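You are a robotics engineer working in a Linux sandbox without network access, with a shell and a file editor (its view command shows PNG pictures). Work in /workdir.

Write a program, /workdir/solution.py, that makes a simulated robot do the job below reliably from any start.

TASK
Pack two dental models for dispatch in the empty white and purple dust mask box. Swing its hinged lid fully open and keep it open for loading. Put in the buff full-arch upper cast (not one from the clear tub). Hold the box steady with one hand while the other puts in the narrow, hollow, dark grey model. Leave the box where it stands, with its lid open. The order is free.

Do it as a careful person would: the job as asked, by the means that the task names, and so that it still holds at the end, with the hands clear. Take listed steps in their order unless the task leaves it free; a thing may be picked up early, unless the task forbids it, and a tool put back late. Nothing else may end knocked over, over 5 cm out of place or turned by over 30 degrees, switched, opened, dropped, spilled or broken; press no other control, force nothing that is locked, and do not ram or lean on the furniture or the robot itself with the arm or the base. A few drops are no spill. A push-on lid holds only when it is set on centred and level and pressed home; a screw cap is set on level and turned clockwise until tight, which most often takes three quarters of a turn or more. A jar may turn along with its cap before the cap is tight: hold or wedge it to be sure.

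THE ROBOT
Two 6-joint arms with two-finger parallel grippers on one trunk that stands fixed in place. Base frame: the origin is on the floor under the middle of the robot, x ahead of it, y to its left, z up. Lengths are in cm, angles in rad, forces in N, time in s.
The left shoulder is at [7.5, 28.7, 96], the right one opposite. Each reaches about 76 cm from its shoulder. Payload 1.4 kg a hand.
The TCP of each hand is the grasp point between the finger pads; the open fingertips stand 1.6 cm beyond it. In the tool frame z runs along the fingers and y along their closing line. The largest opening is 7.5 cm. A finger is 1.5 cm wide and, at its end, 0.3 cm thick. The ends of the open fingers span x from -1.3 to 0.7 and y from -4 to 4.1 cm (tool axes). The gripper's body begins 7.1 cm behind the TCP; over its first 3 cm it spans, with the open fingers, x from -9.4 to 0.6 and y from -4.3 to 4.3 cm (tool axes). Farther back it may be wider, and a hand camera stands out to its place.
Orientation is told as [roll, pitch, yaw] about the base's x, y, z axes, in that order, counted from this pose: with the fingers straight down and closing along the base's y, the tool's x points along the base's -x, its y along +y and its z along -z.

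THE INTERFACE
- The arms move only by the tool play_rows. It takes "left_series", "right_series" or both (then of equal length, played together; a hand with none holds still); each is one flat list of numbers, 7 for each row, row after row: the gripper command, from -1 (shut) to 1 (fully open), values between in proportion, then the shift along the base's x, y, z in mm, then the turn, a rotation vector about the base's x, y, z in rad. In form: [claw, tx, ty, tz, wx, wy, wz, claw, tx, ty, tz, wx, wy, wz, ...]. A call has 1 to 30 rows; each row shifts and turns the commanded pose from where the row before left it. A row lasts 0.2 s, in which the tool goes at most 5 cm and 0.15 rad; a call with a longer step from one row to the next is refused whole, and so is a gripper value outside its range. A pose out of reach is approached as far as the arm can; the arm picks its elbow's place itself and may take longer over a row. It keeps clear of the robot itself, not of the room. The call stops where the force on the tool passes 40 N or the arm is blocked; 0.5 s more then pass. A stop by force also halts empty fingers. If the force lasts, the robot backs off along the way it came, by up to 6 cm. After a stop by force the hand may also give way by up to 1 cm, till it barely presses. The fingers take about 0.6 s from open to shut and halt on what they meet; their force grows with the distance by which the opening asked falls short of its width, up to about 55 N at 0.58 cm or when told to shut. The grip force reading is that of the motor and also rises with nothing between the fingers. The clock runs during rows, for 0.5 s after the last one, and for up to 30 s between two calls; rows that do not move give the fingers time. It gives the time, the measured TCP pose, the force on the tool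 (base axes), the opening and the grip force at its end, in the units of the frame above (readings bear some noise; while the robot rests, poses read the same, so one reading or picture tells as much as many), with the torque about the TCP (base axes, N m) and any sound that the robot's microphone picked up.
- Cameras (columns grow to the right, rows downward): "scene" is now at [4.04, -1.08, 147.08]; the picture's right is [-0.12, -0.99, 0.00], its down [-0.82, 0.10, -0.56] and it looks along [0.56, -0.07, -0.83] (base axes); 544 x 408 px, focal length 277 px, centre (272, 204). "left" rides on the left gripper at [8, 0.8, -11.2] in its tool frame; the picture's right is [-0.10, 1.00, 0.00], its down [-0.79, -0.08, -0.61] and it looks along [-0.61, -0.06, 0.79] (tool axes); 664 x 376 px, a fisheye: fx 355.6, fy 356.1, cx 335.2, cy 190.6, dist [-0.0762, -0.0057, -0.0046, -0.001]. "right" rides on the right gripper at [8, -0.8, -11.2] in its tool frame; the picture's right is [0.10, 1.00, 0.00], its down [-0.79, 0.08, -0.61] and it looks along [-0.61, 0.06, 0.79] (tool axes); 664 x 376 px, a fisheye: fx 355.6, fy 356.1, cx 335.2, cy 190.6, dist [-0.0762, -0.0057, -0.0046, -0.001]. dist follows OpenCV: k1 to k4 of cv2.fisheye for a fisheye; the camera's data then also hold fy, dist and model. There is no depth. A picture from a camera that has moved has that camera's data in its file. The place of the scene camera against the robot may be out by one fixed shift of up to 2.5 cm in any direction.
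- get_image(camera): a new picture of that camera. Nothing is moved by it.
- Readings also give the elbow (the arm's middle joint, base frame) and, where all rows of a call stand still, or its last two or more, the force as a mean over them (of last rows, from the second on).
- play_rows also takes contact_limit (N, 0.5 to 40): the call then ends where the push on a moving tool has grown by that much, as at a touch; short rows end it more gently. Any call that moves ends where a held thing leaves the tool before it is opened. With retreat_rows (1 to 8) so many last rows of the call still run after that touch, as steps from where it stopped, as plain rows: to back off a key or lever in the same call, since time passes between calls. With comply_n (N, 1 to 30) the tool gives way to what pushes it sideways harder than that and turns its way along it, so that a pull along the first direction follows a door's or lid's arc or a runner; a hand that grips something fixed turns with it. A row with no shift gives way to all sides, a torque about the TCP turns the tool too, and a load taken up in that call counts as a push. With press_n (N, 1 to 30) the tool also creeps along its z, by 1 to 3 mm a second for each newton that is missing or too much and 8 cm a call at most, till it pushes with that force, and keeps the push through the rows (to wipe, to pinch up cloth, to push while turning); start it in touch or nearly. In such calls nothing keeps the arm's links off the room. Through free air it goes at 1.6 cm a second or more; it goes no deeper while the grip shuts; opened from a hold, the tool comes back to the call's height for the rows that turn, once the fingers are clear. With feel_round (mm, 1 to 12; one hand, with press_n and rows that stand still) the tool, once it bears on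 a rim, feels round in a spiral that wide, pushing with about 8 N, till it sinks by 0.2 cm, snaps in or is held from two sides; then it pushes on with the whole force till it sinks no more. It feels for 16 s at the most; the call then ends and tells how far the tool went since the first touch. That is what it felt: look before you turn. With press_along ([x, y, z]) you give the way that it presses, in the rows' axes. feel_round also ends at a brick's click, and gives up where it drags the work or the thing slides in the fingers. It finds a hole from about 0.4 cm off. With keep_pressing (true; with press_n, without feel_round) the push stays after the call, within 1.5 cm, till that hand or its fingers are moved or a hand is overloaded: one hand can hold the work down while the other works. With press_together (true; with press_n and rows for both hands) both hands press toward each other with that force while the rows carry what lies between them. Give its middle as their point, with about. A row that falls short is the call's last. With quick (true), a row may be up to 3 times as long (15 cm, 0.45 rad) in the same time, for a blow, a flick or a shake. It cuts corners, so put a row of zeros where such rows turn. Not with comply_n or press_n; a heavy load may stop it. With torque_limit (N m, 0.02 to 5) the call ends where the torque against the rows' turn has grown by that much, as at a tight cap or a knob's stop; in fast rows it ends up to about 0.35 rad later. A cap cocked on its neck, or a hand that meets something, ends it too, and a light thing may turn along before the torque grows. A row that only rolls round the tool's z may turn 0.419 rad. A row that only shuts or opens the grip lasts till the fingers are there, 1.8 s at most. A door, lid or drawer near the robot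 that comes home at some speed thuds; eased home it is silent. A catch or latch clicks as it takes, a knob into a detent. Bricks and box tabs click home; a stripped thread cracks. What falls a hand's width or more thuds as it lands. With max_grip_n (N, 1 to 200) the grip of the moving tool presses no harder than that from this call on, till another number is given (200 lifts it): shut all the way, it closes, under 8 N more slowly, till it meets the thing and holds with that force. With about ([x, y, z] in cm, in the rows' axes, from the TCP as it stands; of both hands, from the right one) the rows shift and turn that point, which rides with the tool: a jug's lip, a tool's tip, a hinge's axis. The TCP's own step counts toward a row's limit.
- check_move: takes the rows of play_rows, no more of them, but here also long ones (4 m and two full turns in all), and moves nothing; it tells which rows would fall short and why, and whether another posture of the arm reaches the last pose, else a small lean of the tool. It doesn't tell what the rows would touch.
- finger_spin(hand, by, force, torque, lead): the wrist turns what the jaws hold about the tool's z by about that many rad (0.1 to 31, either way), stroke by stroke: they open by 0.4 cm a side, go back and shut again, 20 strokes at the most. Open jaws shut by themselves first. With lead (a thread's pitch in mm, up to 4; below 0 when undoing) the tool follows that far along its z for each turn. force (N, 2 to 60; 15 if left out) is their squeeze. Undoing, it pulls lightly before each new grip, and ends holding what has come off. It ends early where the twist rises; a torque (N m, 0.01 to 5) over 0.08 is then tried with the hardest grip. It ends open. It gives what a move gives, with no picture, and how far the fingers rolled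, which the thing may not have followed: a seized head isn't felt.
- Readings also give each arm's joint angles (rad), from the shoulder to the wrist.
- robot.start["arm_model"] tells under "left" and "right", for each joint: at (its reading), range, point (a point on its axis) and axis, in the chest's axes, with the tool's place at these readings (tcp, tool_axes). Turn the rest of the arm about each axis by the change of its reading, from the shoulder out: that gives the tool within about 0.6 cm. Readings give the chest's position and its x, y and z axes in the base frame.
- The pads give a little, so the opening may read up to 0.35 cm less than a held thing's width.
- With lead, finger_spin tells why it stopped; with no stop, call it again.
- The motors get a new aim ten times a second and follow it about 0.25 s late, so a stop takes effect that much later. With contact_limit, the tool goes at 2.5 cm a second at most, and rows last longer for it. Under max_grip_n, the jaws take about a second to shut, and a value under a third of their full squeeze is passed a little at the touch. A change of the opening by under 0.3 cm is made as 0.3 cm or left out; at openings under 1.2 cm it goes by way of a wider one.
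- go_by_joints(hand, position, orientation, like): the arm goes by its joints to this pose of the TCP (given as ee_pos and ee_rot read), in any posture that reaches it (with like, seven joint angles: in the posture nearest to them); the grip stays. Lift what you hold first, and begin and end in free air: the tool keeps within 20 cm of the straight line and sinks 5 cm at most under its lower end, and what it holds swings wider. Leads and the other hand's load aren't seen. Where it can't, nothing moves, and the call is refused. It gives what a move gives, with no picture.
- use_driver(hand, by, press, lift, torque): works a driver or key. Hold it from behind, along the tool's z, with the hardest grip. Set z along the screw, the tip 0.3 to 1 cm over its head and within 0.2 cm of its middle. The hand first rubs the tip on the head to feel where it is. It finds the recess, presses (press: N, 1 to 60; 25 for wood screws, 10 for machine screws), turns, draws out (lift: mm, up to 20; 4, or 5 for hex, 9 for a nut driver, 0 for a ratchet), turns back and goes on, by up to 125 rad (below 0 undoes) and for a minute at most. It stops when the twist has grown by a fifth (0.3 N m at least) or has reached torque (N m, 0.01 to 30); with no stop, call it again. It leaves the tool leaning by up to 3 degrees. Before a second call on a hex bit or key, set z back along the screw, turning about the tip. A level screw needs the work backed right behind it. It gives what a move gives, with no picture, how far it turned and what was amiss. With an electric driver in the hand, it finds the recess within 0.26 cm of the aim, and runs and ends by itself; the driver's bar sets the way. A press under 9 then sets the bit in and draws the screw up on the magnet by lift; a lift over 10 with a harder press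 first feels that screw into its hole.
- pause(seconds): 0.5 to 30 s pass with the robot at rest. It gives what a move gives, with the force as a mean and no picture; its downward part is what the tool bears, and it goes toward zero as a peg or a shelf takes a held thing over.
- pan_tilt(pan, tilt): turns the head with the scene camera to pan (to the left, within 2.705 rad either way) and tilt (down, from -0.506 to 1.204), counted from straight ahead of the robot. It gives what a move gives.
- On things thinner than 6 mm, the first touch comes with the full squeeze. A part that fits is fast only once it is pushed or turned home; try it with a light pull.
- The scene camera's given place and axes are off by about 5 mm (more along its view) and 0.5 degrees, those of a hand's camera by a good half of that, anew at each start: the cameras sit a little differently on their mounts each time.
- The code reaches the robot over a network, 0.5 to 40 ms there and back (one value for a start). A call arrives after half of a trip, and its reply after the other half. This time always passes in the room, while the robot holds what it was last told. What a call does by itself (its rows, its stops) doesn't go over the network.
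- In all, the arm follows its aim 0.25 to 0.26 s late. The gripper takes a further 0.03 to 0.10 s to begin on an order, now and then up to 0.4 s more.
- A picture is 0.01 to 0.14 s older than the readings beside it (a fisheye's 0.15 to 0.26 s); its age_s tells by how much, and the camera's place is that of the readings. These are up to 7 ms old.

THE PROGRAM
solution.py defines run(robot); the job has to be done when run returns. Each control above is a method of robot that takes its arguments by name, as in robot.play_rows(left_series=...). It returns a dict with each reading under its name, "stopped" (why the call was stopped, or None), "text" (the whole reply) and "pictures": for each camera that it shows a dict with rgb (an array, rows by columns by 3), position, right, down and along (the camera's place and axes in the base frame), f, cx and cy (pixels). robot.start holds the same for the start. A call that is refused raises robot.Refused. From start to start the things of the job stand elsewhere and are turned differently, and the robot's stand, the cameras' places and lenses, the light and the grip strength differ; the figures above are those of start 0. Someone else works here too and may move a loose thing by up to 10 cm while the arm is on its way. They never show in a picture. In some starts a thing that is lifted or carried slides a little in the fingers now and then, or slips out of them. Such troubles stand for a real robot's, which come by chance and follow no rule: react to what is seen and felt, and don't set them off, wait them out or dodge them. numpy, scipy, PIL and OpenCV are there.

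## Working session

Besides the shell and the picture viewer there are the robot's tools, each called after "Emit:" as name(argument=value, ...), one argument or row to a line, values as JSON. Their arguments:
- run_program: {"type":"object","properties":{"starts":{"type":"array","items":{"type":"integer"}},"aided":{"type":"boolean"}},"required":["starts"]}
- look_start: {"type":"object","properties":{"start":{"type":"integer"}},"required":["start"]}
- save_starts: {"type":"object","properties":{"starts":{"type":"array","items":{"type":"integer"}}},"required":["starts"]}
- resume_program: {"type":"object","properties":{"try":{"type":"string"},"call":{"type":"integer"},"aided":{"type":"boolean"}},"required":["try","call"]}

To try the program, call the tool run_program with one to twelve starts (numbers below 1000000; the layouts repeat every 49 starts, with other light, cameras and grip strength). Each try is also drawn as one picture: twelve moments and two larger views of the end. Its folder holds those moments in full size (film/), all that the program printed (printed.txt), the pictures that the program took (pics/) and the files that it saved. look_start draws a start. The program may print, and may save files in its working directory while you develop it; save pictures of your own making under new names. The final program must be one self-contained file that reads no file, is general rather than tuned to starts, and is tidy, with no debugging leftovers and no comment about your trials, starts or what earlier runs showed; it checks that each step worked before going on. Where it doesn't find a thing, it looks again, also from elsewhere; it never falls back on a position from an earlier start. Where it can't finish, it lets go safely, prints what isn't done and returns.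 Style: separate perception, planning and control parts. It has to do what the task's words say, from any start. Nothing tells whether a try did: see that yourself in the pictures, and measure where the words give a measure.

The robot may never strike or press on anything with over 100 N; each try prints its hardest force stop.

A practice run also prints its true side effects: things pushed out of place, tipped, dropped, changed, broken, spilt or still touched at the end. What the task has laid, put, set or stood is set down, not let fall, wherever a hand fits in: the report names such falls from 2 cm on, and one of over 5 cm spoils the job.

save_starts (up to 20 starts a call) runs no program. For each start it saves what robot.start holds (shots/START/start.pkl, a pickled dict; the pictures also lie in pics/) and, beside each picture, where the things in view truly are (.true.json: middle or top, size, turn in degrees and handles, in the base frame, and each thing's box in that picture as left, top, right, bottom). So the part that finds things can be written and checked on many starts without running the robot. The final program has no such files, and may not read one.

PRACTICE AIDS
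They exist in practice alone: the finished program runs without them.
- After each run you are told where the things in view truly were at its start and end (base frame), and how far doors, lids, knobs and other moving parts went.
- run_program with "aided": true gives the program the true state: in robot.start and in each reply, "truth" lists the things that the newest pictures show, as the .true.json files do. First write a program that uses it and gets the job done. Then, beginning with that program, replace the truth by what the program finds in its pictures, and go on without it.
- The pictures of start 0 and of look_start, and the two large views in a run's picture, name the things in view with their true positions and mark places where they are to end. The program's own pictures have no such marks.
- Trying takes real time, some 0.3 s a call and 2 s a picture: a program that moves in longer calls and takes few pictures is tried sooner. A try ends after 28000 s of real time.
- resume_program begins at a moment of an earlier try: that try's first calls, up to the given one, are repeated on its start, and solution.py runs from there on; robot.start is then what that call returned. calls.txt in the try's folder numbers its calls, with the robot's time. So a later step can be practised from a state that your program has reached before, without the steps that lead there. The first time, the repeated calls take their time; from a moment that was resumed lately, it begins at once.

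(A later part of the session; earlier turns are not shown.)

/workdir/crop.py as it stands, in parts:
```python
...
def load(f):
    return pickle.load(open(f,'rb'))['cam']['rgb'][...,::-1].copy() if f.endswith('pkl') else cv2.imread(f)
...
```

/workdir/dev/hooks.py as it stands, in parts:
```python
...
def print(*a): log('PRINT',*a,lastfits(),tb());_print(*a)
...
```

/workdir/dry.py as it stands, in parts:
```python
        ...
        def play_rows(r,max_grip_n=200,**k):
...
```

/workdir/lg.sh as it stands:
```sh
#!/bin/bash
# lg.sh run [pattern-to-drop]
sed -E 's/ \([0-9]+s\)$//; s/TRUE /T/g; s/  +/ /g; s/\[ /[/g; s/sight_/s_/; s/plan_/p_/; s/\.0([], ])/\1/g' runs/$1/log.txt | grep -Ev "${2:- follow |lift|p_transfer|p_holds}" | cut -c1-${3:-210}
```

```bash
cd /workdir && ./lg.sh 019_start17 " follow |lift|p_holds" 230 | head -70; ls runs/019_start17 | head -5
```

```text
[12] calibrate box 61.1 1.3 41 lid 0 T[61.5, 0.2] 39 t0 lid -0 L[-2.2 0.2 0.7 -1.1 -3.7 -2.5] R[0.5 2. -2.5 2.6 1.6 -0.4] H[-0.04 -0.54 -1.31] <342 0.98 l0> <338 0.97 l0> b[44.4 -8.1 75.3] 40 up1 d[41. 14.4 75.3] 80 up1.0
[12] p_crack 0.00 ang 43 [-3.7 4.6] b13 [-3.9 -4.6] b16
[15] s_box #5 l box 61.1 1.3 41 lid 0 T[61.5, 0.2] 39 t0 lid -0 [-1.4 -0.6 1.5 -1. -3.1 -1.9] d[-0.49 -0.52 0.31] <126 0.76 l-0>
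[17] s_box #6 r box 61.1 1.3 41 lid 1 T[61.5, 0.2] 39 t0 lid -0 [1.2 2.3 -4.1 4.1 1.7 1.5] d[-0.13 0.75 0.29] <191 0.85 l1>
[27] bear_on -1.5 l [-0.43 0.5 0.17] r [0.67 -0.74 0.14]
[32] survey #7 box 61.3 1.4 39 lid 45 T[61.7, 0.3] 39 t0 lid 43.9 <279 0.95 l41> <279 0.94 l45> b[44.4 -8.1 75.3] 40 up1 d[40.8 14.4 75.3] 77 up1 | T[45.1, -9.2, 75.4] 40 t0 T[41.4, 13.5, 75.4] 75 t0
[32] p_stroke r 0.00 ->117
[34] s_box #8 r box 61.3 1.4 39 lid 44 T[61.7, 0.3] 39 t0 lid 43.9 [1.3 2.1 -3.5 3.8 2.2 2.4] d[-0.13 0.3 0.01] <172 0.79 l44>
[42] survey #9 box 61.1 1.6 39 lid 108 T[61.6, 0.4] 38 t0 lid 110 <227 0.79 l108> <227 0.78 l111> b[44.1 -8.1 75.3] 41 up1 d[41. 14.2 75.3] 79 up1 | T[45.1, -9.2, 75.4] 40 t0 T[41.4, 13.5, 75.4] 75 t0
[42] p_stroke r 0.00 ->117
[44] s_box #10 r box 61.1 1.6 39 lid 110 T[61.6, 0.4] 38 t0 lid 110 [1.5 1.9 -3.4 3.9 2.2 2.7] d[-0.18 0.35 0.14] <199 0.73 l109>
[52] survey #11 box 61 1.6 39 lid 110 T[61.6, 0.4] 38 t0 lid 110 <233 0.82 l108> <230 0.80 l111> b[44.2 -8.2 75.3] 40 up1 d[40.8 14.3 75.3] 77 up1 | T[45.1, -9.2, 75.4] 40 t0 T[41.4, 13.5, 75.4] 75 t0
[52] p_transfer l dark model 1.41 fall 1.5 at [-2.3 -1.8 3. ] 93 up0.9
[52] p_transfer l dark model 16.45 fall 2.6 at [6.7 0. 4. ] 140 up-0.1
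[52] p_transfer l dark model 15.79 fall 2.6 at [6.6 0.1 4. ] 140 up-0.1
[52] p_transfer l dark model 3.58 fall 3 at [1.5 -0.3 4.4] 8 up0.9
[52] p_transfer l dark model 3.32 fall 3 at [1.2 -0.3 4.4] 9 up0.8
[52] p_transfer r dark model 0.78 fall 1.6 at [-4.3 -1. 3.1] -82 up0.9
[52] p_transfer r dark model 20.03 fall 5.6 at [1.9 -2.3 7. ] -54 up-0.4
[52] p_transfer r dark model 34.00 fall 3.8 at [2.3 -0.3 5.2] -27 up0.2
[52] p_transfer r dark model 9.86 fall 3.8 at [0. -1.9 5.2] -39 up-0.3
[52] p_transfer r dark model 5.19 fall 2.9 at [4.3 -0.8 4.3] 122 up0.8
[52] p_roles dark model l 8.4 press 5.0
[52] p_transfer r buff cast 2.77 fall 2.8 at [0. -0.7 4.2] 130 up0.8
[52] p_transfer l buff cast 4.60 fall 3.6 at [-2.2 -0.4 5.1] 4 up0.9
[52] p_roles buff cast r 2.8 
[55] s_thing #12 r True [44.5 -7.7 75.3] 42 up1 T[45.1, -9.2, 75.4] 40 t0
[55] p_transfer r buff cast 2.71 fall 2.5 at [-0.1 -0.7 4. ] 131 up0.8
[57] s_closely #13 r True [44.4 -8.3 75.4] 44 up1 T[45.1, -9.2, 75.4] 40 t0
[62] descend r [0. 0. 0.] [0.1 -0.1 0.1] [-0.1 -0.1 -0. ] [-0.2 -0. -0.2] [0.2 0.1 0.1]
[64] set_gap r gap 5.39 F 25.8
[65] shots 14 15 T[45.2, -9, 75.4] 41 t0 T[41.4, 13.5, 75.4] 75 t0
[67] NOTE ['stopped in row 19 (right hand): the held thing left the tool; the commanded pose is now the measured one'] stopped in row 19 (right hand): the held thing left the tool; the commanded pose is now the measured one
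[67] PRINT Setback: stopped in row 19 (right hand): the held thing left the tool; the commanded pose is now the measured one T[62, 0.7] 38 t0 lid 110.0
[74] survey #16 box 61.4 1.9 39 lid 110 T[62, 0.7] 38 t0 lid 110 <232 0.81 l108> <232 0.81 l111> d[41. 14.3 75.3] 80 up1 b[44.6 -14.5 75.3] -152 up1 | T[44.8, -15.5, 75.4] -155 t0 T[41.4, 13.5, 75.4] 75 t0
[74] p_transfer l dark model 1.43 fall 2.1 at [-3.9 -1.8 3.5] 80 up0.7
[74] p_transfer l dark model 16.05 fall 2.8 at [6.3 0.2 4.2] 140 up-0.1
[74] p_transfer l dark model 15.98 fall 2.8 at [6.1 0.1 4.3] 140 up-0.1
[74] p_transfer l dark model 3.63 fall 3 at [1.8 -0.3 4.5] 9 up0.8
[74] p_transfer l dark model 3.53 fall 3.1 at [1.4 -0.2 4.5] 9 up0.8
[74] p_transfer r dark model 0.44 fall 1.2 at [-2.6 0.8 2.6] 100 up0.9
[74] p_transfer r dark model 19.39 fall 3.2 at [-3.8 -1.9 4.7] -16 up-0.2
[74] p_transfer r dark model 25.71 fall 3.9 at [0. -0.3 5.3] -37 up0.3
[74] p_transfer r dark model 21.38 fall 3.8 at [-1.7 0.7 5.3] -141 up0.3
[74] p_transfer r dark model 5.66 fall 3.7 at [2.2 1.1 5.1] -169 up0.3
[74] p_roles dark model l 8.6 press 5.0
[74] p_transfer r buff cast 2.78 fall 2.8 at [0.2 -0.5 4.2] 148 up0.5
[74] p_transfer l buff cast 4.11 fall 3.4 at [-3.6 -1.2 4.8] -160 up0.9
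[74] p_roles buff cast r 2.8 
[77] s_thing #17 r True [45. -15.1 75.3] -152 up1 T[44.8, -15.5, 75.4] -155 t0
[77] p_transfer r buff cast 2.73 fall 2.7 at [0.2 -0.5 4.1] 148 up0.5
[80] s_closely #18 r True [44.9 -14.5 75.4] -153 up1 T[44.8, -15.5, 75.4] -155 t0
[85] descend r [-0. -0. 0.] [0.1 0.2 0.1] [0. -0.1 -0. ] [-0.1 -0. 0.1] [-0.1 -0.1 -0.2]
[87] set_gap r gap 5.52 F 26.9
[88] shots 19 20 T[44.6, -15.6, 75.4] -154 t0 T[41.4, 13.5, 75.4] 75 t0
[90] NOTE ['stopped in row 7 (right hand): the held thing left the tool; the commanded pose is now the measured one'] stopped in row 7 (right hand): the held thing left the tool; the commanded pose is now the measured one
[90] PRINT Setback: stopped in row 7 (right hand): the held thing left the tool; the commanded pose is now the measured one T[62, 0.7] 38 t0 lid 110.0
[98] survey #21 box 61.5 1.9 39 lid 110 T[62, 0.7] 38 t0 lid 110 <231 0.81 l111> <230 0.80 l108> d[40.9 14.3 75.3] 79 up1 b[45.9 -8.6 75.3] 148 up1 | T[46.1, -9.3, 75.4] 140 t0 T[41.4, 13.5, 75.4] 75 t0
[98] p_transfer l dark model 1.44 fall 2.1 at [-4. -1.8 3.5] 79 up0.7
[98] p_transfer l dark model 15.90 fall 2.8 at [6.6 0.1 4.2] 140 up-0.1
[98] p_transfer l dark model 15.85 fall 2.6 at [6.9 0.2 4.1] 140 up-0.1
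[98] p_transfer l dark model 3.87 fall 3.2 at [2. -0.2 4.7] 9 up0.8
[98] p_transfer l dark model 3.57 fall 3 at [1.1 -0.3 4.4] 8 up0.8
[98] p_transfer r dark model 0.46 fall 1.2 at [-2.2 0.8 2.6] 101 up0.9
[98] p_transfer r dark model 18.68 fall 3.8 at [-5.8 -2. 5.2] -21 up-0.3
[98] p_transfer r dark model 27.48 fall 3.8 at [-0.3 -0.3 5.3] -37 up0.3
[98] p_transfer r dark model 20.94 fall 4 at [-1.4 0.7 5.5] -142 up0.3
[98] p_transfer r dark model 8.03 fall 3.8 at [0.8 1.5 5.2] -163 up0.3
[98] p_roles dark model l 8.6 press 5.0
[98] p_transfer r buff cast 2.83 fall 2.7 at [0. -0.7 4.1] 126 up0.9
calls.txt
film
film.png
joints.pkl
log.txt
```

```bash
cd /workdir && ./lg.sh 019_start10 " follow |lift|p_holds" 230 | tail -32; ls runs/019_start10 | grep -v snap
```

```text
[109] s_in_box #22 l False T[67.1, 2.6, 75.8] 32 t0 T[66.9, 1.1] 96 t0 lid 110 <235 0.86 l110>
[111] survey #23 box 67 1 97 lid 110 T[66.9, 1.1] 96 t0 lid 110 <234 0.89 l110> <232 0.88 l110> d[48.7 10.9 75.3] 137 up1 b[66.3 4.6 75.4] 28 up0.9 | T[67.1, 2.6, 75.8] 32 t0 T[48.8, 11.3, 75.4] 138 t0
[111] p_transfer l dark model 3.33 fall 3.3 at [0.7 -0.7 4.7] 148 up0.1
[111] p_transfer l dark model 3.25 fall 3.3 at [0.7 -0.7 4.7] 148 up0.1
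[111] p_transfer r dark model 14.09 fall 3.4 at [-4.2 -1.3 4.9] 59 up1.0
[111] p_roles dark model l 8.3 press 5.0
[114] s_thing #24 l True [49.3 10.7 75.3] 138 up1 T[48.8, 11.3, 75.4] 138 t0
[114] p_transfer l dark model 3.23 fall 3.2 at [0.7 -0.7 4.6] 149 up0.1
[117] s_closely #25 l True [48.6 10.5 75.4] 138 up1 T[48.8, 11.3, 75.4] 138 t0
[122] descend l [-0.1 0.2 -0.3] [0.1 -0.1 0.3] [-0.1 0. -0. ] [-0. 0. -0.1] [0.1 -0. 0. ]
[124] set_gap l gap 2.95 F 19.2
[125] shots 26 27 T[67.1, 2.6, 75.8] 32 t0 T[49, 11.2, 75.6] 140 t4
[127] s_box #28 r box 67 1 97 lid 110 T[66.9, 1.1] 96 t0 lid 110 [0.3 -1.1 1.9 -1.7 0.9 -2.1] d[-0.12 -0.05 0.08] <118 0.76 l108>
[130] descend r [-0.1 -0.1 0.1] [-0. 0.1 0.2] [-0.1 0.1 -0. ]
[135] bear_on -0.9 r [0.11 0.23 0.73]
[135] steady T[66.9, 1.1] 96 t0 lid 110.0
[139] s_box #29 l box 67 1.1 97 lid 110 T[66.9, 1.1] 96 t0 lid 110 [0.2 1. -1.4 1.6 1. -0. ] d[-0.04 -0.07 -0.01] <93 0.74 l110>
[145] descend l [0.2 0. 0.3] [-0.2 0.1 -0.3] [0.2 -0.1 0.2] [-0.2 0.1 -0.5] [0.3 -0. 0.4] [0.5 0. 1.1]
[148] s_in_box #30 l False T[68.1, 0.4, 76.9] -11 t67 T[67, 1.1] 96 t0 lid 110 <80 0.73 l110>
[152] s_in_box #31 l False T[68.1, 0.4, 76.9] -11 t67 T[67, 1.1] 96 t0 lid 110 <248 0.90 l111>
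[155] survey #32 box 67.1 1 96 lid 110 T[67, 1.1] 96 t0 lid 110 <231 0.88 l111> <231 0.88 l110> b[66.4 4.6 75.4] 28 up0.9 | T[67.1, 2.5, 75.8] 31 t0 T[68.1, 0.4, 76.9] -11 t67
[157] s_in_box #33 l False T[68.1, 0.4, 76.9] -11 t67 T[67, 1.1] 96 t0 lid 110 <185 0.85 l110>
[161] s_in_box #34 r False T[68.1, 0.4, 76.9] -11 t67 T[67, 1.1] 96 t0 lid 110 <188 0.88 l110>
[170] s_thing #38 l False T[68.1, 0.4, 76.9] -11 t67
[172] s_thing #39 l False T[68.1, 0.4, 76.9] -11 t67
[174] s_thing #40 l False T[68.1, 0.4, 76.9] -11 t67
[177] s_thing #41 r False T[68.1, 0.4, 76.9] -11 t67
[179] s_thing #42 r False T[68.1, 0.4, 76.9] -11 t67
[181] s_thing #43 r False T[68.1, 0.4, 76.9] -11 t67
[183] survey #44 box 67.1 1 96 lid 110 T[67, 1.1] 96 t0 lid 110 <224 0.85 l111> <224 0.85 l109> b[66.4 4.6 75.4] 27 up0.9 | T[67.1, 2.5, 75.8] 31 t0 T[68.1, 0.4, 76.9] -11 t67
[183] PRINT Not done: put in the dark model T[67, 1.1] 96 t0 lid 110.0
[183] END 475.3
calls.txt
film
film.png
joints.pkl
log.txt
pics
printed.txt
solution.py
```

```bash
cd /workdir && ./lg.sh 019_start17 " follow |lift|p_holds|p_transfer" 200 | tail -n +28 | head -75; cat t_snap.py; cat runs/019_start17/printed.txt | head -30
```

```text
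[87] set_gap r gap 5.52 F 26.9
[88] shots 19 20 T[44.6, -15.6, 75.4] -154 t0 T[41.4, 13.5, 75.4] 75 t0
[90] NOTE ['stopped in row 7 (right hand): the held thing left the tool; the commanded pose is now the measured one'] stopped in row 7 (right hand): the held thing left the tool; the commanded pose is
[90] PRINT Setback: stopped in row 7 (right hand): the held thing left the tool; the commanded pose is now the measured one T[62, 0.7] 38 t0 lid 110.0
[98] survey #21 box 61.5 1.9 39 lid 110 T[62, 0.7] 38 t0 lid 110 <231 0.81 l111> <230 0.80 l108> d[40.9 14.3 75.3] 79 up1 b[45.9 -8.6 75.3] 148 up1 | T[46.1, -9.3, 75.4] 140 t0 T[41.4, 13.5, 75.4] 75 
[98] p_roles dark model l 8.6 press 5.0
[98] p_roles buff cast r 2.8 
[101] s_thing #22 r True [46. -9. 75.3] 149 up1 T[46.1, -9.3, 75.4] 140 t0
[103] s_closely #23 r True [46. -8.5 75.1] 145 up1 T[46.1, -9.3, 75.4] 140 t0
[108] descend r [-0.1 -0.1 -0.1] [-0.2 0. -0. ] [0.2 -0. 0. ] [0.2 0.1 0. ] [0. -0.1 0.1]
[110] set_gap r gap 5.42 F 26.5
[111] shots 24 25 T[46.1, -9.2, 75.4] 140 t0 T[41.4, 13.5, 75.4] 75 t0
[112] NOTE ['stopped in row 6 (right hand): the held thing left the tool; the commanded pose is now the measured one'] stopped in row 6 (right hand): the held thing left the tool; the commanded pose i
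[112] PRINT Setback: stopped in row 6 (right hand): the held thing left the tool; the commanded pose is now the measured one T[62, 0.7] 38 t0 lid 110.0
[118] survey #26 box 61.5 1.9 39 lid 110 T[62, 0.7] 38 t0 lid 110 <234 0.83 l108> <233 0.81 l111> d[41. 14.3 75.3] 79 up1 | T[20, -47.2, 102.3] 9 t19 T[41.4, 13.5, 75.4] 75 t0
[120] s_in_box #27 l False T[20, -47.2, 102.2] 9 t19 T[62, 0.7] 38 t0 lid 110 <98 0.59 l110>
[123] s_in_box #28 r True [65.7 5.3 76. ] -59 up-0.5 T[56.8, -0.3, 85.4] 34 t41 T[62, 0.7] 38 t0 lid 110 <143 0.76 l110>
[125] survey #29 box 61.5 1.9 39 lid 110 T[62, 0.7] 38 t0 lid 110 <234 0.83 l111> <232 0.82 l108> d[41. 14.3 75.3] 79 up1 b[65.7 5.3 76. ] -59 up-0.5 | T[20.1, -47.2, 102] 10 t19 T[41.4, 13.5, 75.4] 7
[125] p_roles dark model l 8.5 press 5.0
[126] NOTE ['heard: thud'] None
[129] s_thing #30 l True [41.9 15.2 75.3] 71 up1 T[41.4, 13.5, 75.4] 75 t0
[132] s_closely #31 l True [41.2 14.4 75.4] 73 up1 T[41.4, 13.5, 75.4] 75 t0
[137] descend l [0. 0.1 -0.2] [0.2 0. 0.4] [-0. 0. 0.1] [-0. -0.1 -0.1] [-0. -0. -0.1]
[139] set_gap l gap 2.51 F 21.4
[140] shots 32 33 T[86.9, 79.4, 1.4] 33 t0 T[41.3, 13.6, 75.5] 75 t0
[143] s_box #34 r box 61.5 1.9 39 lid 110 T[62, 0.7] 38 t0 lid 110 [1.4 1.9 -3.3 3.9 2.4 2.6] d[-0.16 0.16 -0. ] <142 0.89 l110>
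[146] descend r [-0. -0.1 -0.2] [0.2 0.1 0.3] [0.2 0.1 0.6]
[147] bear_on 0.3 r [0.28 0.1 0.76]
[147] steady T[62, 0.7] 38 t0 lid 110.0
[149] NOTE ['stopped in row 6 (left hand): the held thing left the tool; the commanded pose is now the measured one'] stopped in row 6 (left hand): the held thing left the tool; the commanded pose is 
[149] PRINT Setback: stopped in row 6 (left hand): the held thing left the tool; the commanded pose is now the measured one T[62, 0.8] 38 t0 lid 110.0
[154] survey #35 box 61.5 2 38 lid 110 T[62, 0.8] 38 t0 lid 110 <233 0.81 l107> <235 0.81 l111> b[65.7 5.4 76. ] -59 up-0.5 d[45.7 17.1 75.3] 112 up1 | T[86.9, 79.4, 1.4] 33 t0 T[46, 15.9, 75.4] 108 t
[154] p_roles dark model l 8.4 press 5.0
[157] s_thing #36 l True [45. 16. 75.3] 109 up1 T[46, 15.9, 75.4] 108 t0
[160] s_closely #37 l True [45.6 16.3 75.2] 106 up1 T[46, 15.9, 75.4] 108 t0
[165] descend l [-0.1 -0. 0.2] [0.1 -0. 0. ] [0.1 -0.1 0.1] [0. 0.1 0.1] [-0.1 -0.1 -0.2]
[167] set_gap l gap 2.54 F 19.5
[168] shots 38 39 T[86.9, 79.4, 1.4] 33 t0 T[46.2, 15.6, 75.5] 105 t2
[170] s_box #40 r box 61.5 2 38 lid 110 T[62, 0.8] 38 t0 lid 110 [1.5 1.9 -3.3 3.8 2.6 2.8] d[-0.1 0.2 0.02] <118 0.80 l110>
[173] descend r [0.2 0. 0.4] [-0. -0. 0.1] [0.2 0.1 0.6]
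[174] bear_on 0.3 r [0.34 0.14 0.74]
[174] steady T[62, 0.8] 38 t0 lid 110.0
[176] NOTE ['stopped in row 6 (left hand): the held thing left the tool; the commanded pose is now the measured one'] stopped in row 6 (left hand): the held thing left the tool; the commanded pose is 
[176] PRINT Setback: stopped in row 6 (left hand): the held thing left the tool; the commanded pose is now the measured one T[62, 0.8] 38 t0 lid 110.0
[181] survey #41 box 61.5 2 38 lid 110 T[62, 0.8] 38 t0 lid 110 <236 0.83 l108> <235 0.81 l111> b[65.7 5.4 76. ] -59 up-0.5 | T[86.9, 79.4, 1.4] 33 t0 T[56, 18.7, 75.4] 66 t176
[183] s_in_box #42 l False T[56, 18.7, 75.4] 66 t176 T[62, 0.8] 38 t0 lid 110 <112 0.59 l110>
[187] s_in_box #43 r False T[56, 18.7, 75.4] 66 t176 T[62, 0.8] 38 t0 lid 110 <142 0.75 l112>
[196] s_thing #47 l False T[56, 18.7, 75.4] 66 t176
[198] s_thing #48 l True [55.2 19. 75.6] 50 up0.3 T[56, 18.7, 75.4] 66 t176
[201] survey #49 box 61.5 2 39 lid 110 T[62, 0.8] 38 t0 lid 110 <232 0.86 l112> <225 0.78 l107> b[65.7 5.4 76. ] -59 up-0.5 d[55.2 19. 75.6] 50 up0.3 | T[86.9, 79.4, 1.4] 33 t0 T[56, 18.7, 75.4] 66 t1
[201] p_roles dark model l 9.1 press 5.0
[204] s_thing #50 l True [54.7 19.4 75.6] 62 up-1 T[56, 18.7, 75.4] 66 t176
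[207] s_closely #51 l True [55.1 19.6 75.4] 62 up-1 T[56, 18.7, 75.4] 66 t176
[212] descend l [-0. 0. -0.1] [0.2 -0. 0. ] [-0.3 -0. -0. ] [0. 0.1 -0. ] [0. 0. 0.1]
[214] set_gap l gap 3.01 F 19.4
[215] shots 52 53 T[86.9, 79.4, 1.4] 33 t0 T[56.1, 18.7, 75.4] 60 t177
[217] s_box #54 r box 61.5 2 39 lid 110 T[62, 0.8] 38 t0 lid 110 [1.6 2. -3.7 3.9 2.6 2.6] d[-0.01 0.21 0.07] <160 0.84 l109>
[219] descend r [-0.1 -0. 0.7] [0.3 0.1 1.1]
[219] PRINT Setback: something is in the way of the right hand T[62, 0.8] 38 t0 lid 110.0
[226] survey #55 box 61.5 2 39 lid 110 T[62, 0.8] 38 t0 lid 110 <235 0.87 l112> <223 0.78 l107> b[65.6 5.4 76. ] -59 up-0.5 d[55.1 19.6 75.4] 62 up-1 | T[86.9, 79.4, 1.4] 33 t0 T[56.1, 18.7, 75.4] 60 
[226] p_roles dark model l 9.7 press 5.0
[229] s_thing #56 l True [54. 19.7 75.6] 59 up-1 T[56.1, 18.7, 75.4] 60 t176
[232] s_closely #57 l True [55.3 19.6 75.5] 56 up-1 T[56.1, 18.7, 75.4] 60 t176
[237] descend l [0.1 0.1 -0.1] [0.3 -0.1 0.1] [-0.2 0.1 0.1] [-0.1 0. -0.3] [0. -0. 0.2]
[239] set_gap l gap 3.1 F 19.6
[240] shots 58 59 T[86.9, 79.4, 1.4] 33 t0 T[56, 18.6, 75.4] 59 t176
[242] s_box #60 r box 61.5 2 39 lid 110 T[62, 0.8] 38 t0 lid 110 [1.5 2. -3.4 3.9 2.6 2.6] d[-0.08 0.08 -0.06] <100 0.80 l110>
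[244] descend r [0.1 0.1 1. ] [0.1 0.1 0.9]
[244] PRINT Setback: something is in the way of the right hand T[62, 0.8] 38 t0 lid 110.0
[251] survey #61 box 61.5 2 39 lid 110 T[62, 0.8] 38 t0 lid 110 <233 0.86 l112> <222 0.76 l107> b[65.7 5.4 76. ] -59 up-0.5 d[55.3 19.6 75.5] 56 up-1 | T[86.9, 79.4, 1.4] 33 t0 T[56, 18.6, 75.4] 59 t1
[251] p_roles dark model l 8.5 press 5.0
[254] s_thing #62 l True [54.1 19.6 75.6] 54 up-1 T[56, 18.6, 75.4] 59 t176
[257] s_closely #63 l True [55.4 19.8 75.4] 54 up-1 T[56, 18.6, 75.4] 59 t176
[262] descend l [-0. -0. 0.1] [0.1 0.1 0. ] [-0. 0.1 0. ] [-0.1 -0.1 -0.1] [0.1 -0. -0.1]
[264] set_gap l gap 3.07 F 20.2
from lib import *
# usage: t_snap.py out run nums...
out,run=sys.argv[1:3];ims=[]
for n in sys.argv[3:]:
    f=glob.glob(f'runs/{run}/snap{int(n):02d}_*.pkl')[0]
    S,v,tb,off=loadsnap(f)
    im=np.clip(v.rgb[...,::-1]*1.2,0,255).astype(np.uint8)
    if S['box']: drawbox(v,Sighting(Box(*S['box']),off,0,0,0),im)
    for sh in (CAST,MODEL):
        if sh.name in S['things']:
            for ring in v.pixels(carried(S['things'][sh.name],sh.corners),v.camera(off))[[0,-1]]: cv2.polylines(im,[np.int32(ring.clip(-999,1999))],True,(0,0,255),1)
    cv2.putText(im,f"{n} {S['name']}",(5,20),0,.6,(0,255,255),2);ims.append(cv2.copyMakeBorder(im,0,408-im.shape[0],0,664-im.shape[1],0))
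while len(ims)%2: ims.append(0*ims[0])
cv2.imwrite(out,np.vstack([np.hstack(ims[i:i+2]) for i in range(0,len(ims),2)]))
Setback: stopped in row 19 (right hand): the held thing left the tool; the commanded pose is now the measured one
Setback: stopped in row 7 (right hand): the held thing left the tool; the commanded pose is now the measured one
Setback: stopped in row 6 (right hand): the held thing left the tool; the commanded pose is now the measured one
Setback: stopped in row 6 (left hand): the held thing left the tool; the commanded pose is now the measured one
Setback: stopped in row 6 (left hand): the held thing left the tool; the commanded pose is now the measured one
Setback: something is in the way of the right hand
Setback: something is in the way of the right hand
Setback: something is in the way of the right hand
Setback: something is in the way of the right hand
Setback: something is in the way of the right hand
Setback: something is in the way of the right hand
Not done: put in the dark model
```

```bash
cd /workdir && export OMP_NUM_THREADS=1 OPENBLAS_NUM_THREADS=1 && python t_snap.py v/b.png 019_start17 13 14 15 18 19 20
```

```text
(no output)
```

View /workdir/v/b.png

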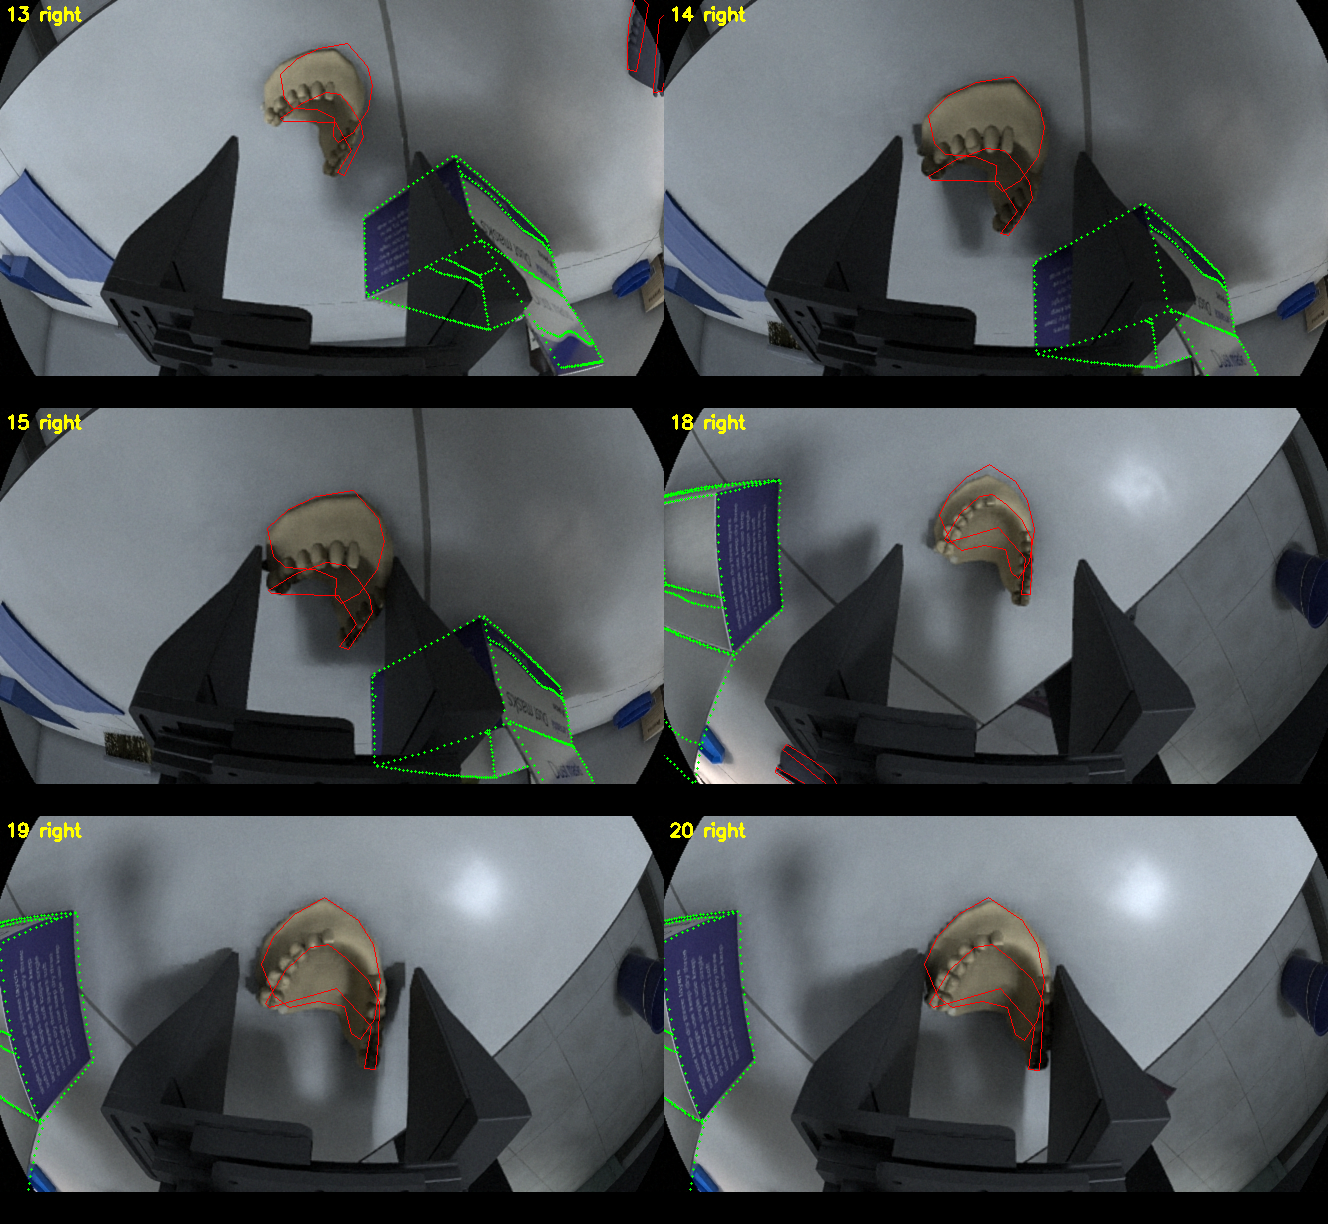

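```bash
cd /workdir && sed -n 60,130p runs/019_start17/calls.txt | cut -c1-170
```

```text
60 198.5 s play_rows
61 199.7 s play_rows
62 200.6 s play_rows
63 200.6 s get_image
64 202.6 s play_rows
65 202.6 s get_image
66 204.6 s play_rows
67 210.7 s play_rows
68 216.2 s play_rows
69 217.7 s play_rows
70 219.0 s play_rows
71 220.4 s play_rows
72 222.3 s play_rows
73 227.7 s play_rows
74 227.7 s get_image
75 258.8 s play_rows
76 264.1 s play_rows
77 264.2 s get_image
78 277.3 s play_rows
79 278.4 s play_rows
80 278.4 s get_image
81 279.7 s play_rows
82 280.8 s play_rows
83 282.1 s play_rows
84 283.3 s play_rows
85 284.2 s play_rows
86 284.2 s get_image
87 286.2 s play_rows
88 286.3 s get_image
89 288.2 s play_rows
90 291.0 s play_rows
91 293.5 s play_rows
92 295.1 s play_rows
93 296.4 s play_rows
94 297.8 s play_rows
95 299.7 s play_rows
96 306.8 s play_rows
97 308.2 s play_rows
98 308.2 s get_image
99 339.3 s play_rows
100 344.8 s play_rows
101 344.8 s get_image
102 352.8 s play_rows
103 352.9 s get_image
104 354.3 s play_rows
105 355.4 s play_rows
106 356.6 s play_rows
107 357.7 s play_rows
108 358.6 s play_rows
109 358.7 s get_image
110 360.6 s play_rows
111 360.7 s get_image
112 362.8 s play_rows
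113 364.1 s play_rows
114 365.5 s play_rows
115 371.3 s play_rows
116 373.8 s play_rows
117 380.4 s play_rows
118 380.4 s get_image
119 387.8 s play_rows
120 387.9 s get_image
121 394.2 s play_rows
122 401.4 s play_rows
123 401.4 s get_image
124 408.1 s play_rows
125 408.1 s get_image
126 439.5 s play_rows
127 449.2 s play_rows
128 449.9 s play_rows
129 450.0 s get_image
130 455.3 s play_rows
```

```bash
cd /workdir && grep -h "PRINT Setback" -r runs/*/log.txt /dev/null -H | cut -c1-140; echo; grep -H "set_gap" runs/01[3-9]*/log.txt | cut -c6-80 | awk '{printf "%s | ", $0} END {print ""}' | sed 's/log.txt://g; s/set_gap //g; s/(.s)//g'
```

```text
runs/014_start22/log.txt:[67] PRINT Setback: the fingers did not shut well on the buff cast  TRUE [64.3, 7.5] 162.0 t0 lid 106.4
runs/014_start22/log.txt:[83] PRINT Setback: a move was stopped: stopped in row 3 (left hand): the held thing left the tool; the commanded p
runs/014_start22/log.txt:[96] PRINT Setback: the fingers did not shut well on the buff cast  TRUE [64.3, 7.5] 162.0 t0 lid 106.4
runs/014_start22/log.txt:[112] PRINT Setback: the fingers did not shut well on the buff cast  TRUE [64.3, 7.5] 162.0 t0 lid 106.4
runs/014_start22/log.txt:[130] PRINT Setback: a move was stopped: stopped in row 3 (left hand): the held thing left the tool; the commanded 
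runs/014_start22/log.txt:[145] PRINT Setback: the fingers did not shut well on the buff cast  TRUE [64.3, 7.5] 162.0 t0 lid 106.4
runs/014_start22/log.txt:[161] PRINT Setback: the fingers did not shut well on the buff cast  TRUE [64.3, 7.5] 162.0 t0 lid 106.4
runs/014_start22/log.txt:[175] PRINT Setback: the fingers did not shut well on the buff cast  TRUE [64.3, 7.5] 162.0 t0 lid 105.7
runs/014_start22/log.txt:[202] PRINT Setback: the fingers did not shut well on the buff cast  TRUE [64.3, 7.7] 161.0 t0 lid 107.8
runs/014_start22/log.txt:[212] PRINT Setback: the buff cast is not where it was  TRUE [64.3, 8.1] 160.0 t0 lid 107.8
runs/014_start22/log.txt:[221] PRINT Setback: the buff cast is not where it was  TRUE [64.3, 8.1] 160.0 t0 lid 107.8
runs/014_start3/log.txt:[84] PRINT Setback: the dark model is not where it was  TRUE [60.6, -4.4] 177.0 t0 lid 110.0
runs/016_start2/log.txt:[12] PRINT Setback: the cameras do not agree on the box <351 1.00 d0.12 l-0> <350 1.00 d0.12 l-0> TRUE [69.5, 4.8] -
runs/016_start2/log.txt:[23] PRINT Setback: the cameras do not agree on the box <349 0.99 d0.12 l-0> <348 0.99 d0.12 l-0> TRUE [69.5, 4.8] -
runs/016_start2/log.txt:[35] PRINT Setback: no clear way for the left arm  TRUE [69.5, 4.8] -49.0 t0 lid -0.0
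runs/016_start2/log.txt:[36] PRINT Setback: no clear way for the left arm  TRUE [69.5, 4.8] -49.0 t0 lid -0.0
runs/016_start2/log.txt:[37] PRINT Setback: no clear way for the left arm  TRUE [69.5, 4.8] -49.0 t0 lid -0.0
runs/016_start2/log.txt:[38] PRINT Setback: no clear way for the left arm  TRUE [69.5, 4.8] -49.0 t0 lid -0.0
runs/016_start2/log.txt:[39] PRINT Setback: no clear way for the left arm  TRUE [69.5, 4.8] -49.0 t0 lid -0.0
runs/016_start2/log.txt:[40] PRINT Setback: no clear way for the left arm  TRUE [69.5, 4.8] -49.0 t0 lid -0.0
runs/016_start2/log.txt:[41] PRINT Setback: no clear way for the left arm  TRUE [69.5, 4.8] -49.0 t0 lid -0.0
runs/016_start2/log.txt:[42] PRINT Setback: no clear way for the left arm  TRUE [69.5, 4.8] -49.0 t0 lid -0.0
runs/016_start2/log.txt:[43] PRINT Setback: no clear way for the left arm  TRUE [69.5, 4.8] -49.0 t0 lid -0.0
runs/016_start2/log.txt:[44] PRINT Setback: no clear way for the left arm  TRUE [69.5, 4.8] -49.0 t0 lid -0.0
runs/016_start2/log.txt:[45] PRINT Setback: no clear way for the left arm  TRUE [69.5, 4.8] -49.0 t0 lid -0.0
runs/016_start2/log.txt:[46] PRINT Setback: no clear way for the left arm  TRUE [69.5, 4.8] -49.0 t0 lid -0.0
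runs/016_start22/log.txt:[77] PRINT Setback: the fingers did not shut well on the buff cast  TRUE [64.3, 7.4] 165.0 t0 lid 110.0
runs/016_start22/log.txt:[100] PRINT Setback: a move was stopped: stopped in row 4 (left hand): the held thing left the tool; the commanded 
runs/016_start8/log.txt:[53] PRINT Setback: a move was stopped: stopped in row 2 (right hand): the held thing left the tool; the commanded p
runs/016_start8/log.txt:[107] PRINT Setback: the dark model is not where it was  TRUE [50.8, 2.2] 58.0 t0 lid 110.0
runs/016_start8/log.txt:[125] PRINT Setback: the dark model is not where it was  TRUE [50.5, 2.6] 60.0 t3 lid 110.0
runs/016_start8/log.txt:[142] PRINT Setback: the dark model is not where it was  TRUE [50.3, 3.1] 63.0 t0 lid 110.0
runs/016_start8/log.txt:[159] PRINT Setback: the dark model is not where it was  TRUE [50.0, 3.2] 65.0 t1 lid 110.0
runs/016_start8/log.txt:[174] PRINT Setback: the dark model is not where it was  TRUE [50.0, 3.3] 65.0 t0 lid 110.0
runs/016_start8/log.txt:[188] PRINT Setback: something is in the way of the left hand  TRUE [50.0, 3.3] 65.0 t0 lid 110.0
runs/016_start8/log.txt:[206] PRINT Setback: the dark model is not where it was  TRUE [49.6, 3.6] 68.0 t3 lid 110.0
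runs/016_start8/log.txt:[234] PRINT Setback: the dark model is not where it was  TRUE [49.5, 3.9] 71.0 t3 lid 110.0
runs/018_start2/log.txt:[80] PRINT Setback: the buff cast is not to be seen where it was  TRUE [70.1, 4.8] -48.0 t0 lid 110.0
runs/018_start2/log.txt:[90] PRINT Setback: the buff cast is not to be seen where it was  TRUE [70.1, 4.8] -48.0 t0 lid 110.0
runs/018_start2/log.txt:[98] PRINT Setback: the buff cast is not to be seen where it was  TRUE [70.1, 4.8] -48.0 t0 lid 110.0
runs/018_start2/log.txt:[106] PRINT Setback: the buff cast is not to be seen where it was  TRUE [70.1, 4.8] -48.0 t0 lid 110.0
runs/018_start2/log.txt:[114] PRINT Setback: the buff cast is not to be seen where it was  TRUE [70.1, 4.8] -48.0 t0 lid 110.0
runs/018_start2/log.txt:[122] PRINT Setback: the buff cast is not to be seen where it was  TRUE [70.1, 4.8] -48.0 t0 lid 110.0
runs/018_start2/log.txt:[137] PRINT Setback: stopped in row 3 (left hand): the held thing left the tool; the commanded pose is now the measu
runs/018_start8/log.txt:[46] PRINT Setback: the buff cast is not to be seen where it was  TRUE [51.4, 1.6] 55.0 t0 lid 110.0
runs/019_start11/log.txt:[162] PRINT Setback: something is in the way of the right hand  TRUE [65.6, 9.2] 80.0 t0 lid 110.0
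runs/019_start11/log.txt:[202] PRINT Setback: something is in the way of the left hand  TRUE [65.3, 9.8] 84.0 t6 lid 110.0
runs/019_start17/log.txt:[67] PRINT Setback: stopped in row 19 (right hand): the held thing left the tool; the commanded pose is now the mea
runs/019_start17/log.txt:[90] PRINT Setback: stopped in row 7 (right hand): the held thing left the tool; the commanded pose is now the meas
runs/019_start17/log.txt:[112] PRINT Setback: stopped in row 6 (right hand): the held thing left the tool; the commanded pose is now the mea
runs/019_start17/log.txt:[149] PRINT Setback: stopped in row 6 (left hand): the held thing left the tool; the commanded pose is now the meas
runs/019_start17/log.txt:[176] PRINT Setback: stopped in row 6 (left hand): the held thing left the tool; the commanded pose is now the meas
runs/019_start17/log.txt:[219] PRINT Setback: something is in the way of the right hand  TRUE [62.0, 0.8] 38.0 t0 lid 110.0
runs/019_start17/log.txt:[244] PRINT Setback: something is in the way of the right hand  TRUE [62.0, 0.8] 38.0 t0 lid 110.0
runs/019_start17/log.txt:[269] PRINT Setback: something is in the way of the right hand  TRUE [62.0, 0.8] 38.0 t0 lid 110.0
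runs/019_start17/log.txt:[294] PRINT Setback: something is in the way of the right hand  TRUE [62.0, 0.8] 38.0 t0 lid 110.0
runs/019_start17/log.txt:[319] PRINT Setback: something is in the way of the right hand  TRUE [62.0, 0.8] 38.0 t0 lid 110.0
runs/019_start17/log.txt:[344] PRINT Setback: something is in the way of the right hand  TRUE [62.0, 0.8] 38.0 t0 lid 110.0
runs/019_start19/log.txt:[108] PRINT Setback: the fingers did not shut well on the buff cast  TRUE [62.7, -5.5] 124.0 t0 lid 110.0
runs/019_start19/log.txt:[206] PRINT Setback: something is in the way of the left hand  TRUE [62.9, -5.4] 124.0 t0 lid 110.0
runs/019_start19/log.txt:[236] PRINT Setback: something is in the way of the right hand  TRUE [63.0, -5.4] 124.0 t0 lid 110.0
runs/019_start2/log.txt:[12] PRINT Setback: the cameras do not agree on the box <348 1.00 l-0> <347 0.99 l-0> TRUE [69.5, 4.8] -49.0 t0 lid 
runs/019_start2/log.txt:[23] PRINT Setback: the cameras do not agree on the box <349 0.99 l-0> <348 0.99 l-0> TRUE [69.5, 4.8] -49.0 t0 lid 
runs/019_start2/log.txt:[79] PRINT Setback: stopped in row 1 (left hand): the held thing left the tool; the commanded pose is now the measur
runs/019_start24/log.txt:[146] PRINT Setback: something is in the way of the left hand  TRUE [65.2, 2.3] 62.0 t0 lid 110.0

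014_start1/[52] r gap 5.44 F 26.6  | 014_start1/[71] r gap 0.29 F 7.2  | 014_start1/[84] l gap 2.22 F 19.5  | 014_start22/[67] l gap 1.43 F 31.2  | 014_start22/[96] l gap 1.26 F 29.5  | 014_start22/[112] l gap 0.0 F 31.6  | 014_start22/[145] l gap 1.09 F 25.8  | 014_start22/[161] l gap 0.0 F 22.8  | 014_start22/[175] l gap 1.2 F 27.5  | 014_start22/[202] l gap 0.87 F 32.9  | 014_start3/[57] l gap 5.05 F 26.2  | 014_start3/[106] l gap 3.2 F 17.8  | 016_start22/[77] l gap 1.2 F 27.7  | 016_start22/[93] l gap 5.44 F 27.9  | 016_start22/[137] l gap 2.37 F 20.1  | 016_start8/[52] r gap 5.1 F 26.4  | 016_start8/[71] r gap 5.02 F 29.0  | 016_start8/[97] r gap 0.27 F 7.6  | 016_start8/[120] r gap 0.27 F 18.1  | 016_start8/[138] r gap 0.22 F 20.1  | 016_start8/[156] r gap 0.27 F 10.1  | 016_start8/[201] r gap 0.27 F 8.1  | 016_start8/[220] r gap 0.24 F 17.8  | 018_start0/[58] r gap 5.12 F 26.8  | 018_start0/[91] l gap 2.86 F 21.9  | 018_start0/[101] r gap 0.27 F 8.9  | 018_start2/[154] r gap 5.37 F 28.4  | 018_start22/[69] l gap 5.21 F 26.1  | 018_start22/[101] l gap 2.42 F 19.7  | 018_start8/[60] r gap 5.43 F 29.8  | 018_start8/[93] r gap 3.13 F 19.0  | 018_start8/[104] l gap 0.27 F 8.2  | 019_start10/[93] l gap 5.14 F 26.2  | 019_start10/[124] l gap 2.95 F 19.2  | 019_start11/[81] r gap 5.42 F 24.7  | 019_start11/[155] l gap 2.84 F 17.7  | 019_start11/[184] l gap 2.91 F 17.9  | 019_start11/[193] r gap 0.27 F 9.8  | 019_start11/[227] l gap 2.98 F 18.7  | 019_start11/[236] r gap 0.27 F 9.2  | 019_start17/[64] r gap 5.39 F 25.8  | 019_start17/[87] r gap 5.52 F 26.9  | 019_start17/[110] r gap 5.42 F 26.5  | 019_start17/[139] l gap 2.51 F 21.4  | 019_start17/[167] l gap 2.54 F 19.5  | 019_start17/[214] l gap 3.01 F 19.4  | 019_start17/[239] l gap 3.1 F 19.6  | 019_start17/[264] l gap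 3.07 F 20.2  | 019_start17/[289] l gap 3.15 F 19.8  | 019_start17/[314] l gap 3.02 F 20.9  | 019_start17/[339] l gap 3.18 F 20.1  | 019_start19/[107] r gap 3.69 F 25.5  | 019_start19/[125] r gap 5.49 F 28.1  | 019_start19/[188] l gap 2.85 F 17.8  | 019_start19/[230] l gap 2.91 F 17.8  | 019_start19/[258] l gap 3.01 F 18.0  | 019_start2/[96] l gap 5.08 F 27.1  | 019_start2/[129] l gap 2.75 F 17.5  | 019_start2/[139] r gap 0.24 F 8.4  | 019_start24/[75] r gap 5.34 F 28.0  | 019_start24/[128] l gap 2.73 F 18.7  | 019_start24/[138] r gap 0.26 F 21.5  | 019_start24/[170] l gap 2.7 F 19.6  | 019_start24/[179] r gap 0.29 F 5.6  | 
```

View /workdir/runs/019_start17/film.png

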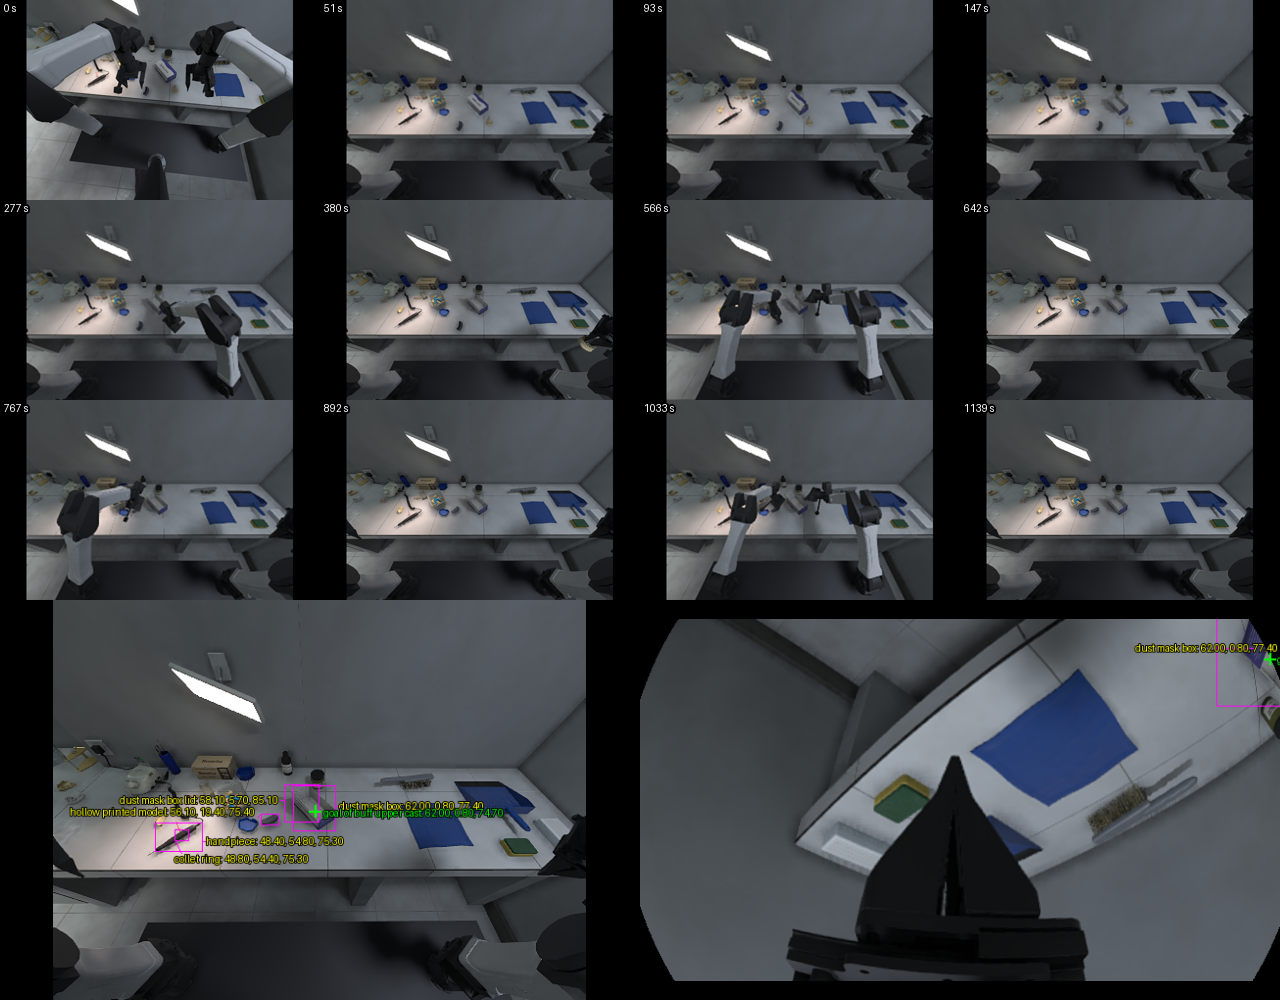

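```bash
cd /workdir && python - <<'E'
import pickle,glob
for n in (15,16,20,21,25,26,28,29,33,35,39,41):
    S=pickle.load(open(glob.glob(f'runs/019_start17/snap{n:02d}_*')[0],'rb'));r=S['read']
    print(n,r['time'],r['right_finger_gap'],r['right_grasp_force'],r['left_finger_gap'],r['left_grasp_force'])
E
cat > solution.py <<'E'
import numpy as np
def run(robot):
    def show(o,tag):
        T={t['name']:t for t in o.get('truth') or []}
        c=T.get('buff upper cast')
        print(tag,o['time'],np.round(o['right_ee_pos'],1),o['right_finger_gap'],o['right_grasp_force'],c and (c['centre'],c['yaw'],c['tilt']),o['stopped'] and o['stopped'][:50])
    show(robot.start,'s')
    for k in range(9):
        show(robot.play_rows(right_series=[-1,0,0,8,0,0,0]),'up')
    for k in range(10):
        show(robot.play_rows(right_series=[-1,0,0,0,0,0,0]*3),'still')
    for k in range(10):
        show(robot.play_rows(right_series=[-1,0,10*(-1)**k,0,0,0,0]*4),'side')
E
```

```text
15 202.6 5.39 25.8 0.0 35.7
16 227.7 5.97 0.0 0.0 35.8
20 286.2 5.52 26.9 0.0 35.3
21 308.2 6.03 0.1 0.0 35.2
25 360.6 5.42 26.5 0.0 35.4
26 380.4 1.82 0.1 0.0 35.3
28 401.4 1.94 0.0 0.0 35.8
29 408.1 1.95 0.1 0.0 35.6
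33 472.7 5.94 0.0 2.51 21.4
35 504.3 0.0 39.7 0.0 27.3
39 559.4 0.0 39.7 2.54 19.5
41 590.4 0.0 39.1 0.0 20.5
```

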